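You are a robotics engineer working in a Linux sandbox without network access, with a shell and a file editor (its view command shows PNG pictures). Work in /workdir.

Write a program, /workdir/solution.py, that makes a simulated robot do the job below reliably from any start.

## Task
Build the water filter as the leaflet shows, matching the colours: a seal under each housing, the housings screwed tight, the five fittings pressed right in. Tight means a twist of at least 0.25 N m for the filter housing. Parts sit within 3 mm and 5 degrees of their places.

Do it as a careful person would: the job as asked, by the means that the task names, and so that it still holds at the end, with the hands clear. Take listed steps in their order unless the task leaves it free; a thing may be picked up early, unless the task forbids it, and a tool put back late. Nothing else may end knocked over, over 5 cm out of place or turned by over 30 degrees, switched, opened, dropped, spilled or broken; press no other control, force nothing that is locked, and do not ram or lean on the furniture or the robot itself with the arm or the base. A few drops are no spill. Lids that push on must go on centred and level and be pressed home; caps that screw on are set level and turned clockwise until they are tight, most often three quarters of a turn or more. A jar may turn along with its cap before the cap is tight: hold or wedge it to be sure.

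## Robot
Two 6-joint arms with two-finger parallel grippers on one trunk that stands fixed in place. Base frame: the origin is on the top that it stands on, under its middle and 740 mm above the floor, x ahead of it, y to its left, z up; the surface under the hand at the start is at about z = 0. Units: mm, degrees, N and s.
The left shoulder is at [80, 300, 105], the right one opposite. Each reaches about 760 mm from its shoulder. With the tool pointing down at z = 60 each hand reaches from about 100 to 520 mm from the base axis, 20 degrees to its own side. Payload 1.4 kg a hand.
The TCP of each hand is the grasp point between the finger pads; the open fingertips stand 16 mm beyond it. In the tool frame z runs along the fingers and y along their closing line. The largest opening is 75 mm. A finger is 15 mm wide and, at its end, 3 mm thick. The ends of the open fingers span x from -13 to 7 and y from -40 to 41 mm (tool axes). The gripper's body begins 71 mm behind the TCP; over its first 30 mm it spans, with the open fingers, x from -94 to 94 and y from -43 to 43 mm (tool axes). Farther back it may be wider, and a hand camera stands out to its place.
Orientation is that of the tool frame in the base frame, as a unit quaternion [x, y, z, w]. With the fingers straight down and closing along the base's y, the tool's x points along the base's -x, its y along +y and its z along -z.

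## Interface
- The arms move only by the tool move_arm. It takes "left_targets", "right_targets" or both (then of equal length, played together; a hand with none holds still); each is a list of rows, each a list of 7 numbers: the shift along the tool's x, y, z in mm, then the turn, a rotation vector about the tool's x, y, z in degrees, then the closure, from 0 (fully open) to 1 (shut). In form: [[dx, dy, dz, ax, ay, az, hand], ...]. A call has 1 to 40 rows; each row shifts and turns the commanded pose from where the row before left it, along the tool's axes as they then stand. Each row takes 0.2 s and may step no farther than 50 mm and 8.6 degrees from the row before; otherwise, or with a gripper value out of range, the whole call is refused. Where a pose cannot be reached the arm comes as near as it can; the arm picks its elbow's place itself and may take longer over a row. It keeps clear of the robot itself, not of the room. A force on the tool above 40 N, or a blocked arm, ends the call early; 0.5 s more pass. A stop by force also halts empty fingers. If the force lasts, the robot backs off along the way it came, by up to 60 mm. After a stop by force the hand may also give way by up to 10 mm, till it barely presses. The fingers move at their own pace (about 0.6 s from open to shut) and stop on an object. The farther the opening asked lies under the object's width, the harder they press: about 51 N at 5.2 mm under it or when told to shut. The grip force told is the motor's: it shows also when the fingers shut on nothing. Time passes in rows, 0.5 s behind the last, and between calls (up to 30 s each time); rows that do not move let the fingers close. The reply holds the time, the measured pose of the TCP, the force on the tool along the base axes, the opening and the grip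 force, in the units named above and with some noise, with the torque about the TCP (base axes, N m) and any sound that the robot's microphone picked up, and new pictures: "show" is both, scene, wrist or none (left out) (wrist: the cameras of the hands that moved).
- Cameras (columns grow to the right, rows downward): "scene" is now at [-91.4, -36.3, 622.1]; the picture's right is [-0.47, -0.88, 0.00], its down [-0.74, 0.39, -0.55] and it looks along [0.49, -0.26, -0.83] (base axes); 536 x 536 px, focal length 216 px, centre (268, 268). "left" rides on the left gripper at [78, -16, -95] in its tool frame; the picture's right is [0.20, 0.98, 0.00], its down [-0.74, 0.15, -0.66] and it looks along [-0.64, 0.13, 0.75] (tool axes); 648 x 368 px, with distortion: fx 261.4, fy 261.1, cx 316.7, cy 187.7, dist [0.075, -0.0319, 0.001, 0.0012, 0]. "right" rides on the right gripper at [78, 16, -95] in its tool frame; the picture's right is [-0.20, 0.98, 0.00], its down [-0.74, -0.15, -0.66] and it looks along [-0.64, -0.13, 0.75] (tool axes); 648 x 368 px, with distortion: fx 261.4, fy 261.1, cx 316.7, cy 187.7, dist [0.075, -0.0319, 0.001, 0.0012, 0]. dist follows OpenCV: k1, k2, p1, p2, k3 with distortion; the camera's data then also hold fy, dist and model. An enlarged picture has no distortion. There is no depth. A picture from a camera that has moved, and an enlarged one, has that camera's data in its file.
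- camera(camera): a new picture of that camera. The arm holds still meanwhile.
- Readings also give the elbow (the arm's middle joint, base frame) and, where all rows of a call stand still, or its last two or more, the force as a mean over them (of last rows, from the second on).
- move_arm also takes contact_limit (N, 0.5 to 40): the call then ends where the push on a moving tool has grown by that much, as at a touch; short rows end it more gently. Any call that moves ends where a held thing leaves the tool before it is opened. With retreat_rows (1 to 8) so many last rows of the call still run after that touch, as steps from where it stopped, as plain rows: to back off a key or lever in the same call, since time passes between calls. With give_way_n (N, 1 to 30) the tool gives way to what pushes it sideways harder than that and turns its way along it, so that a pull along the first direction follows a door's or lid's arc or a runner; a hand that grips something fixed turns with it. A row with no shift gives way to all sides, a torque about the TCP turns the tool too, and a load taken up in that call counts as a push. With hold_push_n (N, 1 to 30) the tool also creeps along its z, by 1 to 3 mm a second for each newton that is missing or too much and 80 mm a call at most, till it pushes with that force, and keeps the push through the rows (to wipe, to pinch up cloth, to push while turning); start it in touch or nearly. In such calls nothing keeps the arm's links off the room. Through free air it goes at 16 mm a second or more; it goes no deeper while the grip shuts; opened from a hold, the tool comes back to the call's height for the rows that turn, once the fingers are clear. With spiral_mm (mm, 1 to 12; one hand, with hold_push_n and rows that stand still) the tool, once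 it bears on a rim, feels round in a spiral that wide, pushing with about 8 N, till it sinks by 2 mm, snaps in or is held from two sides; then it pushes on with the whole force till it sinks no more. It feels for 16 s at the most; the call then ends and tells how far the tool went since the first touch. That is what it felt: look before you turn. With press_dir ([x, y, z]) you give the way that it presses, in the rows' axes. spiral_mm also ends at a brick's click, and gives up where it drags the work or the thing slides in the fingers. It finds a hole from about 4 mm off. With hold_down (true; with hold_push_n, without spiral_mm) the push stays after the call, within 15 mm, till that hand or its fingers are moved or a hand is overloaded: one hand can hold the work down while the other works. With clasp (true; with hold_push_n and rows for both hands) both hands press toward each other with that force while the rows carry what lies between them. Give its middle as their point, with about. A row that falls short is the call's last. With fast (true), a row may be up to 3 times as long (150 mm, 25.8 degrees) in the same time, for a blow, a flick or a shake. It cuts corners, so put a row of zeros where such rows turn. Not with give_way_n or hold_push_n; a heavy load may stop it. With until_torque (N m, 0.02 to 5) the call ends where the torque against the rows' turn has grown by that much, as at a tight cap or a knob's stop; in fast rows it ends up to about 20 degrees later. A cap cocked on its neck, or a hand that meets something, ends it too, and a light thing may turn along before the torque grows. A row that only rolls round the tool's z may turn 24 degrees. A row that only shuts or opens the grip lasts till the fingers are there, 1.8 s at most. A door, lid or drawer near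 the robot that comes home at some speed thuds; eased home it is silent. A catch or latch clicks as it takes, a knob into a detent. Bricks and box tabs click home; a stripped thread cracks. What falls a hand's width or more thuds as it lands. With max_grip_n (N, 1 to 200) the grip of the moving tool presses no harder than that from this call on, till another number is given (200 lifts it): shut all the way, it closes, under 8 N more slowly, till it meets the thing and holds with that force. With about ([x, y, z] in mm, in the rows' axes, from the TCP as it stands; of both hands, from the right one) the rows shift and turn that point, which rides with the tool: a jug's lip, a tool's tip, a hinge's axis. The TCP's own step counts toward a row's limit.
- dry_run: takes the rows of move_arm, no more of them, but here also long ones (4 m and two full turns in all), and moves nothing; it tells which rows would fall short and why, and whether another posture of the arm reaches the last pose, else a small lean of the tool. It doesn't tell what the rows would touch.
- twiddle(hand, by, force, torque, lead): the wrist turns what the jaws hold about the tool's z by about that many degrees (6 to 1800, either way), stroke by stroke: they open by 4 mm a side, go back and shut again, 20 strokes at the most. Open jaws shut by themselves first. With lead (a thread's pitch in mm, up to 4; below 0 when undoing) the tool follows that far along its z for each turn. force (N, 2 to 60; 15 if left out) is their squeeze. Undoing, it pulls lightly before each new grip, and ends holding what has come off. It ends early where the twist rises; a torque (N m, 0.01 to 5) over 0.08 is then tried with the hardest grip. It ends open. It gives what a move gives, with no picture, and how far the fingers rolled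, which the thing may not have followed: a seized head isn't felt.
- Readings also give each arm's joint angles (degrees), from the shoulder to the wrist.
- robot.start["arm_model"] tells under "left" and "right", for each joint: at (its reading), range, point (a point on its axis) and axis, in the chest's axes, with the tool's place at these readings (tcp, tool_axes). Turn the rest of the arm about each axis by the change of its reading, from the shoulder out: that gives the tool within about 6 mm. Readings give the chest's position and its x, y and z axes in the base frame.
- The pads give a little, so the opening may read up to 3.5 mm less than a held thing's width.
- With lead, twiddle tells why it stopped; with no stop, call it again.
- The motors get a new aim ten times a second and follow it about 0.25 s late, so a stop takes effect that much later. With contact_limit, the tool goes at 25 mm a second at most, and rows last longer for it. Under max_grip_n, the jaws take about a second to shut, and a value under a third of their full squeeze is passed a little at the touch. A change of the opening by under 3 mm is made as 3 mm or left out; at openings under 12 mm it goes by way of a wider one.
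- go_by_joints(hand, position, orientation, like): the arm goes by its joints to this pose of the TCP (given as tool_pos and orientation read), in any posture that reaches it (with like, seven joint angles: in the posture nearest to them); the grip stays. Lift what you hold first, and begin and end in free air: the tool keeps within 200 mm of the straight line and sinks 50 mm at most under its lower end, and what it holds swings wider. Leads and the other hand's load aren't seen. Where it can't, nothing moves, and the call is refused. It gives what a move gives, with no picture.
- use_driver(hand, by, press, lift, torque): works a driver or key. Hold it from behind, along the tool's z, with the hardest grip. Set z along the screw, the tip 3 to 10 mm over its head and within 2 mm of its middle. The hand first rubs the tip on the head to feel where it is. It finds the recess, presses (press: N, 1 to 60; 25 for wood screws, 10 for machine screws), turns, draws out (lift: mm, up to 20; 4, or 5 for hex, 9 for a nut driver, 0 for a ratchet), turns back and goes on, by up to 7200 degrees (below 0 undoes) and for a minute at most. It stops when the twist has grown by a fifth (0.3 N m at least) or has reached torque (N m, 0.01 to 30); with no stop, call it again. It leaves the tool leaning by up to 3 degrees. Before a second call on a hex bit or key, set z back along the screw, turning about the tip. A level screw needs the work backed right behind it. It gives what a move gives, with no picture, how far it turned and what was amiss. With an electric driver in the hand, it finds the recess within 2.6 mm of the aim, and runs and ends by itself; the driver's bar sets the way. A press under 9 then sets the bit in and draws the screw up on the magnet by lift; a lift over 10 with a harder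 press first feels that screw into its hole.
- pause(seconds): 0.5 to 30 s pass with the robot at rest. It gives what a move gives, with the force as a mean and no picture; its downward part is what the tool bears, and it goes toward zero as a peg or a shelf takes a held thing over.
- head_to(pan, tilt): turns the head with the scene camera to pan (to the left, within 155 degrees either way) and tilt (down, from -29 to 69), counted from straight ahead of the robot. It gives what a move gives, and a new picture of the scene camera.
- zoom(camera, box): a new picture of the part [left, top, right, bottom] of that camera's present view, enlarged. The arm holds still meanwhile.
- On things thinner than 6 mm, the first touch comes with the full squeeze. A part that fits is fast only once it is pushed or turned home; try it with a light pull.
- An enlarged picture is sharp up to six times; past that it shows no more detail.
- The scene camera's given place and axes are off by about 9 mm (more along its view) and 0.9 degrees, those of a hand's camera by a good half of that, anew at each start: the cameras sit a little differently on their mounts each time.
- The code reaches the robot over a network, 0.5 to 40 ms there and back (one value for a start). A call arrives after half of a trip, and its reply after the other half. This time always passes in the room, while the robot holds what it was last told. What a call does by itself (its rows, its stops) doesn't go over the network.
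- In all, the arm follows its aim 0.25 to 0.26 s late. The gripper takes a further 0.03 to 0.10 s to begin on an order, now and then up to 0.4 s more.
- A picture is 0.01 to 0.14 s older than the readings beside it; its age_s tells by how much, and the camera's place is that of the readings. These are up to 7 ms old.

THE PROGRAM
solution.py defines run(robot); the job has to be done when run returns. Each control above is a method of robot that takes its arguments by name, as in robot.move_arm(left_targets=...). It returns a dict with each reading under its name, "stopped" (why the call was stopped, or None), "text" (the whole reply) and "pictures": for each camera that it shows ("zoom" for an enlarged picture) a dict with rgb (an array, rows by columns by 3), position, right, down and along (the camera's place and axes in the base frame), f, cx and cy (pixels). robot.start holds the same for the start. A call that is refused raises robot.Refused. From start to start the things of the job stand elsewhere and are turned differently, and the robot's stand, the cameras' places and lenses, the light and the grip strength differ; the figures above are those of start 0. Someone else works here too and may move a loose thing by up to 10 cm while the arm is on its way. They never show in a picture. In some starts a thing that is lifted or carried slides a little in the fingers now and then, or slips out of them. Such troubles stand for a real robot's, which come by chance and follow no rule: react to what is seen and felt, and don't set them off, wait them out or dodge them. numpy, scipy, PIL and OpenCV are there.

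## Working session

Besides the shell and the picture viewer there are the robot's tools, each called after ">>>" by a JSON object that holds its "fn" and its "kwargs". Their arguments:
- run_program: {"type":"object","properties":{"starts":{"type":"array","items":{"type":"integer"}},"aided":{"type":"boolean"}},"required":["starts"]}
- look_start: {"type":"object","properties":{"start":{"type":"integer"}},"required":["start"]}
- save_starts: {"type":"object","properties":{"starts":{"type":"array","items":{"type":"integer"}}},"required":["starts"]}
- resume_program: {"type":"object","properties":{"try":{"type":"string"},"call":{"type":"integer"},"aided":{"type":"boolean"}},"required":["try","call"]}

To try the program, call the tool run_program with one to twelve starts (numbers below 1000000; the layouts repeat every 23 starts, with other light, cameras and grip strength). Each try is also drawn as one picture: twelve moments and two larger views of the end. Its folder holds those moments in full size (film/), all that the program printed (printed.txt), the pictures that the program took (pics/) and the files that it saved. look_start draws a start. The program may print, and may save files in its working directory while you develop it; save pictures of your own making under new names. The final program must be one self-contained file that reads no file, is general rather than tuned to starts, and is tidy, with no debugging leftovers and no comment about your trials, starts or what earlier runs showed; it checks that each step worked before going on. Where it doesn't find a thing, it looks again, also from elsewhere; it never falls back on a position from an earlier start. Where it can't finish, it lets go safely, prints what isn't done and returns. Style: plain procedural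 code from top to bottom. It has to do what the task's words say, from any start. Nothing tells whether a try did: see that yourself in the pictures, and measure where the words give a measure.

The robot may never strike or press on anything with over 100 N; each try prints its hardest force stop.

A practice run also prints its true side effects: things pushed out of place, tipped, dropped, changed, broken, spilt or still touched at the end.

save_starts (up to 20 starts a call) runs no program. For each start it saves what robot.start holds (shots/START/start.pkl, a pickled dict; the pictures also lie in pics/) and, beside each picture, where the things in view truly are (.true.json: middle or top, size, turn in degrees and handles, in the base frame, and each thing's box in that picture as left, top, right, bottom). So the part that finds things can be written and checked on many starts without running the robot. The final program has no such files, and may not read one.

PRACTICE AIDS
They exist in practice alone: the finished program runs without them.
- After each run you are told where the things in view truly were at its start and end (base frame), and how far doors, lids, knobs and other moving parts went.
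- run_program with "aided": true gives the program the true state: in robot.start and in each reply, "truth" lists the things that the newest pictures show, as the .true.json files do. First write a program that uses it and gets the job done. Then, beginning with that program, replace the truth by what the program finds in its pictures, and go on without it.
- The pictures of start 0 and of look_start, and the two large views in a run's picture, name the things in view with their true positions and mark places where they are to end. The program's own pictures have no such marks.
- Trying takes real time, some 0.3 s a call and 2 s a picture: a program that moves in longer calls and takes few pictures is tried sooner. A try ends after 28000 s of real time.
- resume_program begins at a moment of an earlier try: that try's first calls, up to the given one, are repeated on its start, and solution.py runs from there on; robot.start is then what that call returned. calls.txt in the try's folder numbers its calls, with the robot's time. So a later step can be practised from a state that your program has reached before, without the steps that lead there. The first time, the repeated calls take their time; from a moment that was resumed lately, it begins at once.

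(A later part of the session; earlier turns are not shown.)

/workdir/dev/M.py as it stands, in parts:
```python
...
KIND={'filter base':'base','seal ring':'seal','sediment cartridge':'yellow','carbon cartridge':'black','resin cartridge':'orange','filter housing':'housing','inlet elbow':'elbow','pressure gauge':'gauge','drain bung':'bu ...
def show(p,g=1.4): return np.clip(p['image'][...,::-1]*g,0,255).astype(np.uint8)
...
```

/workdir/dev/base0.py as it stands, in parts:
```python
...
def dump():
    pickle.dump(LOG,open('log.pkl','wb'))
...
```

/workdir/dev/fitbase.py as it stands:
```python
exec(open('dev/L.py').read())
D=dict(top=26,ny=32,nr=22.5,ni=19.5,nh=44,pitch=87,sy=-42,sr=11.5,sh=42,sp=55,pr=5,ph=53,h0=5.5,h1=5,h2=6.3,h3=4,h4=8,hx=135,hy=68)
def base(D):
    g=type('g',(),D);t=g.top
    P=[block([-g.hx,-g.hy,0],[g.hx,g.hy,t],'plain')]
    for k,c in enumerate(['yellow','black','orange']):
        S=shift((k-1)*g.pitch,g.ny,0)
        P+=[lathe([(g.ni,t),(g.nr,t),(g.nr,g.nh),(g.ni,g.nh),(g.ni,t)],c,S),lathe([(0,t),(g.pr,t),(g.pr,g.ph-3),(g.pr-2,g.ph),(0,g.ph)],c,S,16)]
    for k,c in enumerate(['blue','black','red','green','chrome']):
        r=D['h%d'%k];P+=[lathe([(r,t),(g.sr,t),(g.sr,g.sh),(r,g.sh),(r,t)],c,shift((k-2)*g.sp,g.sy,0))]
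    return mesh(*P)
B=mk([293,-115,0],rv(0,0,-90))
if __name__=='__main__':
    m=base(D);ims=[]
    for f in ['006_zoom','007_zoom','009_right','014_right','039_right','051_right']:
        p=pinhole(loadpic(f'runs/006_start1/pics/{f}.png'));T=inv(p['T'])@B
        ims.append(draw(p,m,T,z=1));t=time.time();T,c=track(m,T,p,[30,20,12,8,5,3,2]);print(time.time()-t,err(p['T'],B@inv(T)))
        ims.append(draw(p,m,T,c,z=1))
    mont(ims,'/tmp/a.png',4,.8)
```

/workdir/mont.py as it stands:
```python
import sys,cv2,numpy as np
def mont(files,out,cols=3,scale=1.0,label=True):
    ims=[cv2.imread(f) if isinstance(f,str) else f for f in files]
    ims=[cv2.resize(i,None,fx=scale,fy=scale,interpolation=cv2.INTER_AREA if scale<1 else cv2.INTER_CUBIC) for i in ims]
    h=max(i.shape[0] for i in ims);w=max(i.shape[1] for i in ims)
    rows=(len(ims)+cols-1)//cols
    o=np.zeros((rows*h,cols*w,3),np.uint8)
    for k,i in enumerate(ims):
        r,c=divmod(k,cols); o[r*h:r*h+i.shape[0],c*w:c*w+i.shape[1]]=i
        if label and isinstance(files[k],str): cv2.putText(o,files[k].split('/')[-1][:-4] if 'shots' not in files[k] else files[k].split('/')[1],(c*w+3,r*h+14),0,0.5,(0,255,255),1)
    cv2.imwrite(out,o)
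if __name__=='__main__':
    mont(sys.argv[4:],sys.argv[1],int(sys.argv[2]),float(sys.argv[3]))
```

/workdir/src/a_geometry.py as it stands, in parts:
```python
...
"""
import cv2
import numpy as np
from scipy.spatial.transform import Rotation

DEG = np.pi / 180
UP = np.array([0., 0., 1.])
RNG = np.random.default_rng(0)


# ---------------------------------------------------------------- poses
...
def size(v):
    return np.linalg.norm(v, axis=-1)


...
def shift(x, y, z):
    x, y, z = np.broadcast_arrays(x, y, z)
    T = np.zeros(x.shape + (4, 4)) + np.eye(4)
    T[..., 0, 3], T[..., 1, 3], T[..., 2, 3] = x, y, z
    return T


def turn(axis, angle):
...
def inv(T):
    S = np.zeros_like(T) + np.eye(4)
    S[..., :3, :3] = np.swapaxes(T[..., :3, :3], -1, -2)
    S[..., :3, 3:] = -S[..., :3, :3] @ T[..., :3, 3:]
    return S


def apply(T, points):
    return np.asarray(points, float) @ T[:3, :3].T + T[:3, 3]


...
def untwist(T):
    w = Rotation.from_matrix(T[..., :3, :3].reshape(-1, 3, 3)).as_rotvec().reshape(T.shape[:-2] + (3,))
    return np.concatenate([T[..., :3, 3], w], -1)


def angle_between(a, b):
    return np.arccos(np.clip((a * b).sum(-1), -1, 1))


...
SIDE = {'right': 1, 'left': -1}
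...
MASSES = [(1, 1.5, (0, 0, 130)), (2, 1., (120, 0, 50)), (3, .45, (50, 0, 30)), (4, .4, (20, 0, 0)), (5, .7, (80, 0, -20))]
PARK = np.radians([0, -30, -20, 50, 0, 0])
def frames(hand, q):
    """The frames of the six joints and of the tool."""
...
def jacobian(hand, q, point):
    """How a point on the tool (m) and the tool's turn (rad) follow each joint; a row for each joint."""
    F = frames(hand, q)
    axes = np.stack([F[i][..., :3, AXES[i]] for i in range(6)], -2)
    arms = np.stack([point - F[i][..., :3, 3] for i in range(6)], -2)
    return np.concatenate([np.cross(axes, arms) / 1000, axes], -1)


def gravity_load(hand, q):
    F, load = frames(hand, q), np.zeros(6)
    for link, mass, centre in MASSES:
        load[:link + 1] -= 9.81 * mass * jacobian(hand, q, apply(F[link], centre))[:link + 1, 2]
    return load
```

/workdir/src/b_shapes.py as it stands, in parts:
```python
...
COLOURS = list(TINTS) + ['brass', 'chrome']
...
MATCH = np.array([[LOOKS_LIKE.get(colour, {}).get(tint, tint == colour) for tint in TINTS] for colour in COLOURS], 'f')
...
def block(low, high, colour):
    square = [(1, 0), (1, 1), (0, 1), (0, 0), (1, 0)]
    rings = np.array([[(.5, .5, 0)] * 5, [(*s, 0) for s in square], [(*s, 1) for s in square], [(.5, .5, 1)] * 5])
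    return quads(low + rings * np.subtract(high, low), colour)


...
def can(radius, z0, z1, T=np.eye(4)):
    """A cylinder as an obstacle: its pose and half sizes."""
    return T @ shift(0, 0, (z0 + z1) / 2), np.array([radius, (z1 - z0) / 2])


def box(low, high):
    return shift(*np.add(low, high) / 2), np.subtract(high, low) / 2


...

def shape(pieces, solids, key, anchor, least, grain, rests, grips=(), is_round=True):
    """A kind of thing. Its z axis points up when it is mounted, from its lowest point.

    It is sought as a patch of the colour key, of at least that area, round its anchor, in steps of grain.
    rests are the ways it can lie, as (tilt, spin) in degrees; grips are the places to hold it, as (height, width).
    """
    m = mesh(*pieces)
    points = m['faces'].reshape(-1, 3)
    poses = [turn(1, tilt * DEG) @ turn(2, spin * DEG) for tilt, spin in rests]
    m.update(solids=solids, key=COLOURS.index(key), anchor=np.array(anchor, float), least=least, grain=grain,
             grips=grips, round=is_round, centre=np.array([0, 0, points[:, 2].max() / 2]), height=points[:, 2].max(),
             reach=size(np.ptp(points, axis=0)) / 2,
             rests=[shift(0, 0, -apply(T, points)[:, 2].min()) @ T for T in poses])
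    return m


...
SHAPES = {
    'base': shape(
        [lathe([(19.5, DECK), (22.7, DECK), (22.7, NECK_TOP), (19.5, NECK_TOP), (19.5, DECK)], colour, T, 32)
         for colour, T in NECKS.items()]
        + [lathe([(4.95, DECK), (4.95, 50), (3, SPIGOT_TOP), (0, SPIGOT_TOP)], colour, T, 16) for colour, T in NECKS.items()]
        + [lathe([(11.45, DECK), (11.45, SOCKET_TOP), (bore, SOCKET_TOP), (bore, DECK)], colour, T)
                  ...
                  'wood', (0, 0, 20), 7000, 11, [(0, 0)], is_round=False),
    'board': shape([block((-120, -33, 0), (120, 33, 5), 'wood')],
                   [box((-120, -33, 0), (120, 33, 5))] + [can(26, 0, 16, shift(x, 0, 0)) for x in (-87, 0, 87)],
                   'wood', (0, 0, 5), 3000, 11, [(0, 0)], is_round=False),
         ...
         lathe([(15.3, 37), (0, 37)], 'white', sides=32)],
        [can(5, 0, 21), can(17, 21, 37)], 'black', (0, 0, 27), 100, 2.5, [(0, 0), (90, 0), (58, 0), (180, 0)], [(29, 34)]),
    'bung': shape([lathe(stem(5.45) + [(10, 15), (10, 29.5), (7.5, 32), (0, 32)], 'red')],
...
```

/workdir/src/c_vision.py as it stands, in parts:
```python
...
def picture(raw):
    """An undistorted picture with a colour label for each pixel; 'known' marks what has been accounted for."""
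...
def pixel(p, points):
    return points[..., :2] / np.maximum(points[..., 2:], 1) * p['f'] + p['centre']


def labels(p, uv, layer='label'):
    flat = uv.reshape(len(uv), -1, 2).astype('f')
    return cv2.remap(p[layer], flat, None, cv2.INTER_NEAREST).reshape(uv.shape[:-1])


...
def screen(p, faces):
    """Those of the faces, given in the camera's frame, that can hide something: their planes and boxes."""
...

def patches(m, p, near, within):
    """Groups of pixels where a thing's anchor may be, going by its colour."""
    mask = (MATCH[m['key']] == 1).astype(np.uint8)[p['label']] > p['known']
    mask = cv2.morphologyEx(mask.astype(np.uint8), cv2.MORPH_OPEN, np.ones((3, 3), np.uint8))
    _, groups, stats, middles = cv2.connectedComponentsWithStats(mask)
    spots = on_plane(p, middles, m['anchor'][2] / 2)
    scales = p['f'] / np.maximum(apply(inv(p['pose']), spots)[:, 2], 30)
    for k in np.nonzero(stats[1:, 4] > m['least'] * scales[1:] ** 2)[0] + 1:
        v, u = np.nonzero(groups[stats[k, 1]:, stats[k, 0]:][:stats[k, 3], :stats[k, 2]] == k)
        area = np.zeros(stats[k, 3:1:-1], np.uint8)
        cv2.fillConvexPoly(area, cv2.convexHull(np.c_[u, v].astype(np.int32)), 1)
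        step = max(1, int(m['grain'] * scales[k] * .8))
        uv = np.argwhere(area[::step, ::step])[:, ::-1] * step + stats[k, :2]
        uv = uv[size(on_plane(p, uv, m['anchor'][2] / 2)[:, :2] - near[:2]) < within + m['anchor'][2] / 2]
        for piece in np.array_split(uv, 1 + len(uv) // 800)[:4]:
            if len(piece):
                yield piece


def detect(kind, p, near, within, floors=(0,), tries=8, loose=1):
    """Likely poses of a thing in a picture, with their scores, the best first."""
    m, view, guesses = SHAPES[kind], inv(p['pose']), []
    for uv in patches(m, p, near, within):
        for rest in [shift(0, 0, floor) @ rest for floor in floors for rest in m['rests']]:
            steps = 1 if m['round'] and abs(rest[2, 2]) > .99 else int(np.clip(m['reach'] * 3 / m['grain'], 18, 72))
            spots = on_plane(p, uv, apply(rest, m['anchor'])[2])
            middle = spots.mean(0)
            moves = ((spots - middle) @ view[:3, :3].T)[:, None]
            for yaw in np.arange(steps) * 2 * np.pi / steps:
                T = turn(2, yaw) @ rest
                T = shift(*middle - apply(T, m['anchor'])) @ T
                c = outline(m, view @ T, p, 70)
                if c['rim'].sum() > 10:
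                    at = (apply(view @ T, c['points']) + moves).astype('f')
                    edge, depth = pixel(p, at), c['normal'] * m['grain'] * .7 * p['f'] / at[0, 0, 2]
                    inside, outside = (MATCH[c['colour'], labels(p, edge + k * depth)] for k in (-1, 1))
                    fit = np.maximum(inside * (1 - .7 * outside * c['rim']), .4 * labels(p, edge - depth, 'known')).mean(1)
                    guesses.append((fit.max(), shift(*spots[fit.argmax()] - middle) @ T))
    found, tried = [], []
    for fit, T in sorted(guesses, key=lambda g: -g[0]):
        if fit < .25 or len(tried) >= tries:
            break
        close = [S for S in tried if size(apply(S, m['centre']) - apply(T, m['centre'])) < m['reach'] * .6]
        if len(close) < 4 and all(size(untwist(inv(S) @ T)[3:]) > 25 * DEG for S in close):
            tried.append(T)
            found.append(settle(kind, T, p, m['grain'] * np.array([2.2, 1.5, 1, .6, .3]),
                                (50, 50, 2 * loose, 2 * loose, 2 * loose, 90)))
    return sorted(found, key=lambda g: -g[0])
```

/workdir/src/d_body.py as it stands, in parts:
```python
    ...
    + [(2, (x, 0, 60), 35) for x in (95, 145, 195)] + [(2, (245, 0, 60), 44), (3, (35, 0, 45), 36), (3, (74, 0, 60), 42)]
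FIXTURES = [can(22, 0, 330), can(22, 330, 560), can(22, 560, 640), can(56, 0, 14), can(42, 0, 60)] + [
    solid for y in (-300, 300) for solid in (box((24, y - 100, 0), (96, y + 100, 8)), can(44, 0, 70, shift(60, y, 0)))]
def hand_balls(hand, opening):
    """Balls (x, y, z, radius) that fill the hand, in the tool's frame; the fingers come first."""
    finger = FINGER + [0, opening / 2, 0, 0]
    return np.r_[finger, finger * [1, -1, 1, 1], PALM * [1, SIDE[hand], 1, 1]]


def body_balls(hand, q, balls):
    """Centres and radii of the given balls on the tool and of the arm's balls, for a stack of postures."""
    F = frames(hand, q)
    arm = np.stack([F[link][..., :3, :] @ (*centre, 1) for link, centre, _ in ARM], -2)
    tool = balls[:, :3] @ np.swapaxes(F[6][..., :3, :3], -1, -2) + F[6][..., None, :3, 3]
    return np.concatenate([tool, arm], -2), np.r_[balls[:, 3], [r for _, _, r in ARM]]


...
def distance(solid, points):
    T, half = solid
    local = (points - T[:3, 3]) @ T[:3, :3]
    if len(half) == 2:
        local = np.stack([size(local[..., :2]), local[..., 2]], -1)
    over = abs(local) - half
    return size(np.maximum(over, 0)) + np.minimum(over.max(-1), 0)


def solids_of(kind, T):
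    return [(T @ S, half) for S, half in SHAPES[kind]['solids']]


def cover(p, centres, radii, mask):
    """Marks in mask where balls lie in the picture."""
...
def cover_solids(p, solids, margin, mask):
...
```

```bash
cd /workdir; ls /tmp/*.pkl; export OMP_NUM_THREADS=1; timeout 300 python dev/armfit.py 2>&1 | head -48; python - <<'E'
import pickle
L=pickle.load(open('/workdir/runs/010_start13/log.pkl','rb'))
print(L[3][2]['text']);print({k:v for k,v in L[3][2].items() if k!='text'})
E
```

```text
/tmp/bv.pkl
/tmp/bv2.pkl
/tmp/cam.pkl
/tmp/pv.pkl
/tmp/surv.pkl
[[ -0.2   -0.74  -0.64  78.21]
 [  0.98  -0.15  -0.13  16.47]
 [ -0.    -0.66   0.75 -95.04]
 [  0.     0.     0.     1.  ]]
none 910.3 tool err med [1.92 0.84 2.57] [0.54 0.16 0.24]
  base [-6.68 -1.16  0.34] [0.28 1.03 0.73] eye [ 0.47  3.18 -0.45] [-0.39 -0.61  0.17]
off 326.0 tool err med [0.67 0.62 0.57] [0.16 0.14 0.14]
  base [ 0.59 -3.94  2.62] [-0.25  0.19 -0.44] eye [ 0.97  5.85 -0.73] [-0.39 -0.26 -0.11]
   2 [-0.07 -0.05  0.01  0.88 -0.99  1.24]
off+comp 226.8 tool err med [0.42 0.63 0.32] [0.16 0.1  0.14]
  base [ 0.64 -3.83 -0.6 ] [-0.36  0.07 -0.37] eye [1.19 4.75 0.79] [-0.25 -0.26 -0.12]
   2 [-0.01 -0.41  0.36  0.31 -1.06  1.22]
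   3 [0.   0.06 0.01 0.48 0.63 0.62]
off+comp+dir 100.3 tool err med [0.4  0.49 0.45] [0.16 0.09 0.11]
  base [ 0.65 -3.62 -0.42] [-0.47  0.11 -0.33] eye [0.97 4.26 0.6 ] [-0.28 -0.27 -0.12]
   2 [-0.1  -0.19 -0.36  0.51 -1.    1.16]
   3 [0.   0.05 0.1  0.38 0.88 0.77]
   4 [-0.15 -0.05 -0.01 -0.01 -0.04 -0.04]
off+comp+gsign 219.7 tool err med [0.44 0.63 0.27] [0.17 0.12 0.11]
  base [ 0.7  -4.22 -0.73] [-0.39  0.06 -0.31] eye [1.16 4.97 0.45] [-0.23 -0.26 -0.11]
   2 [ 0.02 -0.42  0.55  0.   -1.05  1.2 ]
   3 [ 0.    0.05 -0.02  0.46  0.71 -0.03]
   5 [-0.    0.09  0.06  0.27 -0.03  0.06]
off+comp+gain 214.8 tool err med [0.42 0.63 0.34] [0.17 0.08 0.12]
  base [ 0.65 -3.79 -0.84] [-0.35  0.11 -0.35] eye [1.06 4.67 0.37] [-0.27 -0.25 -0.11]
   2 [-0.02  0.82 -0.06 -0.1  -1.04  1.22]
   3 [-0.   -0.17  0.11  0.55  0.96  2.19]
   6 [-0.04  1.79  0.02  0.19  0.21  0.09]
all 76.2 tool err med [0.35 0.52 0.28] [0.15 0.07 0.11]
  base [ 0.67 -4.09 -0.16] [-0.43  0.11 -0.32] eye [0.87 4.69 0.24] [-0.25 -0.26 -0.1 ]
   2 [-0.12  0.79  0.06  0.17 -1.01  1.19]
   3 [ 0.   -0.18  0.05  0.33  0.79  2.2 ]
   4 [-0.16 -0.01  0.   -0.01 -0.06 -0.02]
   5 [-0.    0.11  0.01  0.42  0.09 -0.23]
   6 [ 0.1   1.48 -0.08 -0.1   0.19 -0.06]
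[[-0.14  1.45 -0.24  0.34  0.04  0.22  0.    0.55  5.74  0.98 -0.36 -0.09]
 [-0.    0.11 -0.14 -0.01  0.01  0.01  0.    4.69  5.68  0.92 -0.22 -0.08]
 [-0.1   0.87  1.06  0.3   0.12  0.06  0.    2.66  5.6   0.83 -0.4  -0.08]
 [ 0.39  0.47  0.22  0.12 -0.22  0.13  0.    1.97  5.96  1.29  0.2   0.1 ]
 [-0.12  1.85  0.23  0.45 -0.02  0.18  0.    0.61  5.75  1.   -0.35 -0.09]
 [-0.58 -0.62  1.29 -0.26 -0.07 -0.17  0.    6.45  5.15  0.51  0.38  0.05]
 [ 0.35  0.45 -0.97  0.28 -0.07 -0.07  0.    3.81  5.43  0.61 -0.01  0.02]
 [-0.42  1.21  1.53  0.37  0.02  0.14  0.    5.68  5.09  0.04 -0.58 -0.07]
 [ 1.53  1.2  -0.49  0.04 -0.12 -0.19  0.   -1.43  5.59  1.03 -0.34 -0.12]
 [-0.71  0.61  0.78  0.39  0.04  0.27  0.    3.24  5.86  0.83 -0.41 -0.09]
 [-3.   -0.99  0.28 -0.08  0.49  0.77  0.    3.74  6.03  1.01 -0.37 -0.13]
 [ 0.08  0.21 -0.05  0.14 -0.04  0.11  0.    4.14  5.15  0.1   0.13  0.02]
 [-0.25  0.15  0.43  0.11 -0.06  0.1   0.    5.17  5.06  0.12  0.    0.  ]
time_s: 3.4
left_tool_pos: [397.1, 294.2, 115.0]
left_orientation: [-0.001, 1.0, -0.005, -0.006]
left_ft_force: [0.7, 0.1, -0.3]
left_wrist_torque: [0.02, 0.01, 0.02]
left_opening: 75.0
left_grip_force: 0.1
left_joint angles: [0.6, 25.1, 0.0, 76.2, 79.4, 89.4, 0.7]
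left_elbow: [192.0, 298.9, 343.9]
right_tool_pos: [367.5, -258.5, 86.3]
right_orientation: [-0.005, 0.968, 0.002, 0.25]
right_ft_force: [3.7, 0.3, 0.7]
right_wrist_torque: [0.01, 0.04, 0.04]
right_opening: 0.0
right_grip_force: 38.4
right_joint angles: [8.8, -7.4, 0.0, 122.4, 36.3, 94.0, 7.3]
right_elbow: [45.7, -302.0, 367.1]
right joints allow a turn about the tool's z of: [110.0, -130.0]
chest position: [0.2, 0.0, 105.3]
chest axes: [[1.0, 0.0, 0.0], [0.0, 1.0, 0.0], [0.0, 0.0, 1.0]]
head pan, tilt: [-9.9, 63.1]
{'stopped': None, 'time_s': 3.4, 'left_tool_pos': [397.1, 294.2, 115.0], 'left_orientation': [-0.001, 1.0, -0.005, -0.006], 'left_ft_force': [0.7, 0.1, -0.3], 'left_wrist_torque': [0.02, 0.01, 0.02], 'left_opening': 75.0, 'left_grip_force': 0.1, 'left_joint angles': [0.6, 25.1, 0.0, 76.2, 79.4, 89.4, 0.7], 'left_elbow': [192.0, 298.9, 343.9], 'right_tool_pos': [367.5, -258.5, 86.3], 'right_orientation': [-0.005, 0.968, 0.002, 0.25], 'right_ft_force': [3.7, 0.3, 0.7], 'right_wrist_torque': [0.01, 0.04, 0.04], 'right_opening': 0.0, 'right_grip_force': 38.4, 'right_joint angles': [8.8, -7.4, 0.0, 122.4, 36.3, 94.0, 7.3], 'right_elbow': [45.7, -302.0, 367.1], "right joints allow a turn about the tool's z of": [110.0, -130.0], 'chest position': [0.2, 0.0, 105.3], 'chest axes': [[1.0, 0.0, 0.0], [0.0, 1.0, 0.0], [0.0, 0.0, 1.0]], 'head pan, tilt': [-9.9, 63.1], 'pictures': {}}
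```

```bash
cd /workdir; python - <<'E'
s=open('src/a_geometry.py').read()
s=s.replace("import cv2\nimport numpy as np\nfrom scipy.spatial.transform import Rotation\n","from types import SimpleNamespace\n\nimport cv2\nimport numpy as np\nfrom scipy.optimize import least_squares\nfrom scipy.sparse.csgraph import dijkstra\nfrom scipy.spatial.transform import Rotation\n")
s=s.replace("RNG = np.random.default_rng(0)\n","RNG = np.random.default_rng(0)\nnow = SimpleNamespace()  # the robot, its arms and what is known of the table\n")
s=s.replace('''def angle_between''','''def levelled(T):
    """The nearest pose that stands flat on the table."""
    return shift(T[0, 3], T[1, 3], 0) @ turn(2, np.arctan2(T[1, 0], T[0, 0]))


def angle_between''')
a=s.index('def gravity_load')
s=s[:a]+'''def gravity_load(hand, q):
    """The torque of the arm's own weight on each joint, in N m."""
    F, load = frames(hand, q), np.zeros(q.shape)
    for link, mass, centre in MASSES:
        load[..., :link + 1] -= 9.81 * mass * jacobian(hand, q, F[link][..., :3, :] @ (*centre, 1))[..., :link + 1, 2]
    return load
'''
open('src/a_geometry.py','w').write(s)
s=open('src/d_body.py').read()
s=s.replace("FIXTURES = [can(22, 0, 330), can(22, 330, 560), can(22, 560, 640), can(56, 0, 14), can(42, 0, 60)]","FIXTURES = [can(30, 0, 450, turn(1, -17 * DEG)), can(56, 0, 14), can(42, 0, 50)]")
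s=s.replace('''    if len(half) == 2:
        local''','''    if len(half) == 1:
        return size(local) - half[0]
    if len(half) == 2:
        local''')
open('src/d_body.py','w').write(s)
s=open('src/c_vision.py').read()
s=s.replace("""    mask = (MATCH[m['key']] == 1).astype(np.uint8)[p['label']] > p['known']
""","""    mask = (MATCH[key] == 1).astype(np.uint8)[p['label']] > p['known']
""").replace("def patches(m, p, near, within):","def patches(m, key, p, near, within):")
s=s.replace("""    for k in np.nonzero(stats[1:, 4] > m['least'] * scales[1:] ** 2)[0] + 1:""","""    areas = stats[1:, 4] / scales[1:] ** 2
    for k in np.nonzero((areas > m['least']) & (areas < 30 * m['reach'] ** 2))[0] + 1:""")
s=s.replace("for uv in patches(m, p, near, within):","for uv in [uv for key in m['keys'] for uv in patches(m, key, p, near, within)]:")
open('src/c_vision.py','w').write(s)
s=open('src/b_shapes.py').read()
s=s.replace("def shape(pieces, solids, key,","def shape(pieces, solids, keys,").replace("key=COLOURS.index(key),","keys=[COLOURS.index(key) for key in keys.split()],").replace("a patch of the colour key,","a patch of a key colour,")
s=s.replace("can(17, 21, 37)], 'black',","can(17, 21, 37)], 'black white',")
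s=s.replace("""[block((-120, -33, 0), (120, 33, 5), 'wood')],
                   [box((-120, -33, 0), (120, 33, 5))] + [can(26, 0, 16, shift(x, 0, 0)) for x in (-87, 0, 87)],""","""[block((-120, -33, 0), (120, 33, 5), 'wood')],
                   [box((-120, -33, 0), (120, 33, 5))] + [can(26, 0, 16, shift(x, 0, 0)) for x in (-87, 0, 87)],""")
open('src/b_shapes.py','w').write(s)
E
cat > src/g_survey.py <<'E'


# ---------------------------------------------------------------- surveying the table

WANTED = {'seal': 3, 'rack': 1, 'board': 1, 'yellow': 1, 'orange': 1, 'housing': 3, 'black': 1,
          'knob': 1, 'bung': 1, 'elbow': 1, 'gauge': 1}
SURE = .52


def account_for(p, kind, T):
    """Enters a thing into a picture, as something that is explained and that hides what lies behind it."""
    faces = apply(inv(p['pose']) @ T, SHAPES[kind]['faces'])
    p['screens'].append(screen(p, faces))
    for uv in pixel(p, faces[faces[..., 2].min(1) > 15]):
        cv2.fillConvexPoly(p['known'], np.round(uv).astype(np.int32), 1)


def mask_robot(p, hands, margin):
    """Marks the robot's black and white parts as explained, and gives its whole shadow."""
    shadow = np.zeros_like(p['known'])
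    for hand in hands:
        centres, radii = body_balls(hand, now.arms[hand].q, hand_balls(hand, 75))
        cover(p, centres, radii + margin, shadow)
    cover_solids(p, FIXTURES, margin, shadow)
    p['known'] |= shadow * np.isin(p['label'], (COLOURS.index('black'), COLOURS.index('white')))
    return shadow


def floors_of(kind):
    return {'seal': (16, 0), 'spout': (5, 0)}.get(kind, (0,))


def middle(thing):
    return apply(thing.pose, SHAPES[thing.kind]['centre'])


def find_things(p, near, within):
    """Adds the things still missing that the picture shows; gives the spots of doubtful ones."""
    doubts = []
    for kind, count in WANTED.items():
        have = [thing for thing in now.things if thing.kind == kind]
        if len(have) == count:
            continue
        for score, T in detect(kind, p, near, within, floors_of(kind), 5 + 5 * count):
            thing = SimpleNamespace(kind=kind, pose=T, seat=None)
            if len(have) == count or any(size(middle(thing) - middle(other)) < 45 for other in have):
                continue
            if score > SURE:
                have.append(thing)
                now.things.append(thing)
                account_for(p, kind, T)
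            elif score > .3:
                doubts.append((kind, middle(thing)))
    return doubts


def disc(radius):
    return cv2.getStructuringElement(cv2.MORPH_ELLIPSE, (2 * radius + 1, 2 * radius + 1))


def map_room(p, shadow):
    """Maps the wall on the right, the leaflets and the low clutter, and notes what the robot hides."""
    def seen_at(mask, z):
        uv = pixel(p, apply(inv(p['pose']), CELLS + [0, 0, z]))
        return labels(dict(mask=mask.astype(np.uint8)), uv, 'mask')

    def field(cells):
        return cv2.distanceTransform(1 - cells.astype(np.uint8), cv2.DIST_L2, 5).clip(0, 999) * CELL

    explained = shadow.copy()
    cover_solids(p, solids_of('base', now.base) + [s for t in now.things for s in solids_of(t.kind, t.pose)], 9, explained)
    table = np.isin(p['label'], (COLOURS.index('table'), COLOURS.index('clear')))
    white = cv2.morphologyEx(seen_at((p['label'] == COLOURS.index('white')) > explained, 0), cv2.MORPH_OPEN, disc(1))
    _, groups, stats, _ = cv2.connectedComponentsWithStats(cv2.morphologyEx(white, cv2.MORPH_CLOSE, disc(2)))
    tall = (groups > 0) & (stats[groups, 4] * CELL ** 2 > 3e4) & (CELLS[..., 0] > 150)
    free = cv2.morphologyEx(seen_at(table, 0), cv2.MORPH_OPEN, disc(2))
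    _, groups, stats, _ = cv2.connectedComponentsWithStats(free)
    rows = ((groups > 0) & (stats[groups, 4] * CELL ** 2 > 1e4))[(CELLS[:, 0, 0] > 150) & (CELLS[:, 0, 0] < 650)]
    now.wall = np.quantile(CELLS[0, rows.argmax(1), 1], .25)
    tall = cv2.morphologyEx(np.uint8(tall & (CELLS[..., 1] > now.wall + 40)), cv2.MORPH_CLOSE, disc(10)) | (CELLS[..., 0] > 740)
    other = ~table > explained
    low = seen_at(other, 0) & (field(tall) > 12) & (CELLS[..., 1] > now.wall + 20) & (CELLS[..., 0] > 100)
    low = cv2.morphologyEx(np.uint8(low), cv2.MORPH_OPEN, disc(1))
    other = cv2.morphologyEx(np.uint8(~table), cv2.MORPH_CLOSE, disc(int(p['f'] / 90)))
    now.fields = [(450, .6, field(tall))]
    for top in (25, 50, 85):
        now.fields.append((top, 0, field(low)))
        low = low & seen_at(other, top) & seen_at(other, top - 12)
    now.map_view, now.unseen = np.eye(4), seen_at(explained, 10)
E
cat > src/e_paths.py <<'E'


# ---------------------------------------------------------------- keeping clear

CELL = 4.
CELLS = np.stack(np.meshgrid(np.arange(-100, 800, CELL), np.arange(-900, 800, CELL), 0, indexing='ij'), -1)[:, :, 0]
E
cat > /tmp/t3.py <<'E'
exec(open('dev/M.py').read())
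cv2.setNumThreads(1)
S=pickle.load(open('/tmp/surv.pkl','rb'));W=[]
for d,raw,tr in S[int(sys.argv[1])::2]:
    t0=time.time();p=picture(raw);o=d[-12:]+' '
    now.arms={h:SimpleNamespace(q=PARK) for h in SIDE};now.things=[]
    sc,T=detect('base',p,np.array([280,-200]),400,loose=3)[0]
    now.base=B=levelled(T);p['pose']=B@inv(T)@p['pose'];sh=mask_robot(p,SIDE,3)
    tb=[t for t in tr if t['name']=='filter base'][0];D=shift(*tb['centre'][:2],0)@turn(2,tb['yaw']*DEG)@inv(B)
    account_for(p,'base',B);db=find_things(p,B[:3,3],520);map_room(p,sh)
    for t in now.things:
        e=[size(apply(D,middle(t))-u['centre']) for u in tr if KIND.get(u['name'])==t.kind]
        if e and min(e)>(9 if t.kind=='elbow' else 4.5): o+=f' {t.kind}/{min(e):.0f}'
    o+=' MISSING '+str([k for k,n in WANTED.items() if sum(t.kind==k for t in now.things)<n])+f' wall {apply(D,[400,now.wall,0])[1]:.0f} D {untwist(D)[[0,1]]} {time.time()-t0:.1f}s'
    print(o,[(k,c[:2].round()) for k,c in db if sum(t.kind==k for t in now.things)<WANTED[k]],flush=True)
    top=labels(dict(a=show(p)[...,0]),pixel(p,apply(inv(p['pose']),CELLS)),'a');im=np.dstack([top]*3)
    for k,col in enumerate([(255,0,255),(0,255,0),(0,255,255),(0,0,255)]): im[now.fields[k][2]==0]=im[now.fields[k][2]==0]//2+np.array(col,np.uint8)//2
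    im[:,abs(CELLS[0,:,1]-now.wall)<2.1]=(255,255,0)
    for t in now.things: cv2.circle(im,tuple(((middle(t)[:2]-CELLS[0,0,:2])/CELL)[::-1].astype(int).tolist()),3,(255,128,0),-1)
    cv2.imwrite(f'/tmp/m_{d[-12:].split("start")[1]}.png',im[::-1,::-1][:,50:-30])
    W.append((d,dict(vars(now)),tr,D))
pickle.dump(W,open(f'/tmp/world{sys.argv[1]}.pkl','wb'))
E
export OMP_NUM_THREADS=1; (timeout 400 python /tmp/t3.py 0 > /tmp/o0 2>&1 & timeout 400 python /tmp/t3.py 1 > /tmp/o1 2>&1; wait); cat /tmp/o0 /tmp/o1; python - <<'E'
import cv2,glob,numpy as np
I=[cv2.resize(cv2.imread(f),None,fx=1.4,fy=1.4) for f in sorted(glob.glob('/tmp/m_*.png'))];I+=[I[0]*0]*2
cv2.imwrite('/tmp/a.png',np.vstack([np.hstack(I[i:i+4]) for i in range(0,16,4)]))
E
```

```text
s/008_start0  MISSING [] wall -645 D [ 1.86 -2.38] 7.4s []
s/008_start2  MISSING ['gauge'] wall -645 D [12.9  -3.65] 9.0s [('gauge', array([ 322., -319.])), ('gauge', array([ 333., -326.])), ('gauge', array([ 336., -326.]))]
s/009_start1  seal/20 seal/20 knob/11 MISSING ['gauge'] wall -446 D [ 7.51 -2.31] 9.0s [('gauge', array([362., -28.]))]
/009_start12  MISSING [] wall -495 D [ 5.68 -5.92] 8.3s []
/009_start17  seal/20 MISSING ['orange', 'housing', 'gauge'] wall -645 D [-2.71 -8.75] 6.7s [('orange', array([488., -18.])), ('housing', array([405., -18.])), ('housing', array([432., -18.])), ('housing', array([404., -19.])), ('housing', array([426., -19.])), ('gauge', array([ 294., -321.])), ('gauge', array([316.,  87.]))]
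/009_start20  MISSING ['elbow', 'gauge'] wall -548 D [-3.53 16.17] 8.0s [('elbow', array([ 354., -545.])), ('gauge', array([ 350., -245.])), ('gauge', array([ 335., -231.])), ('gauge', array([  9., -46.]))]
s/009_start3  seal/20 knob/9 MISSING ['bung'] wall -495 D [ 2.77 -0.41] 7.1s [('bung', array([ 350., -465.])), ('bung', array([408., 225.])), ('bung', array([413., 213.]))]
/008_start13  seal/20 MISSING ['orange'] wall -448 D [ 5.01 -1.17] 8.0s [('orange', array([377.,  81.]))]
s/008_start4  seal/19 MISSING [] wall -447 D [ 4.4  10.49] 9.3s []
/009_start10  MISSING [] wall -640 D [-2.69 -0.74] 7.8s []
/009_start14  seal/21 MISSING [] wall -444 D [8.42 3.04] 9.1s []
/009_start19  seal/21 seal/21 MISSING [] wall -449 D [-8.28 -6.14] 6.6s []
/009_start22  seal/21 seal/21 knob/18 MISSING [] wall -444 D [-6.9   9.25] 10.1s []
s/009_start8  seal/20 MISSING ['gauge'] wall -444 D [ 5.68 -8.79] 7.8s [('gauge', array([ 200., -128.]))]
```

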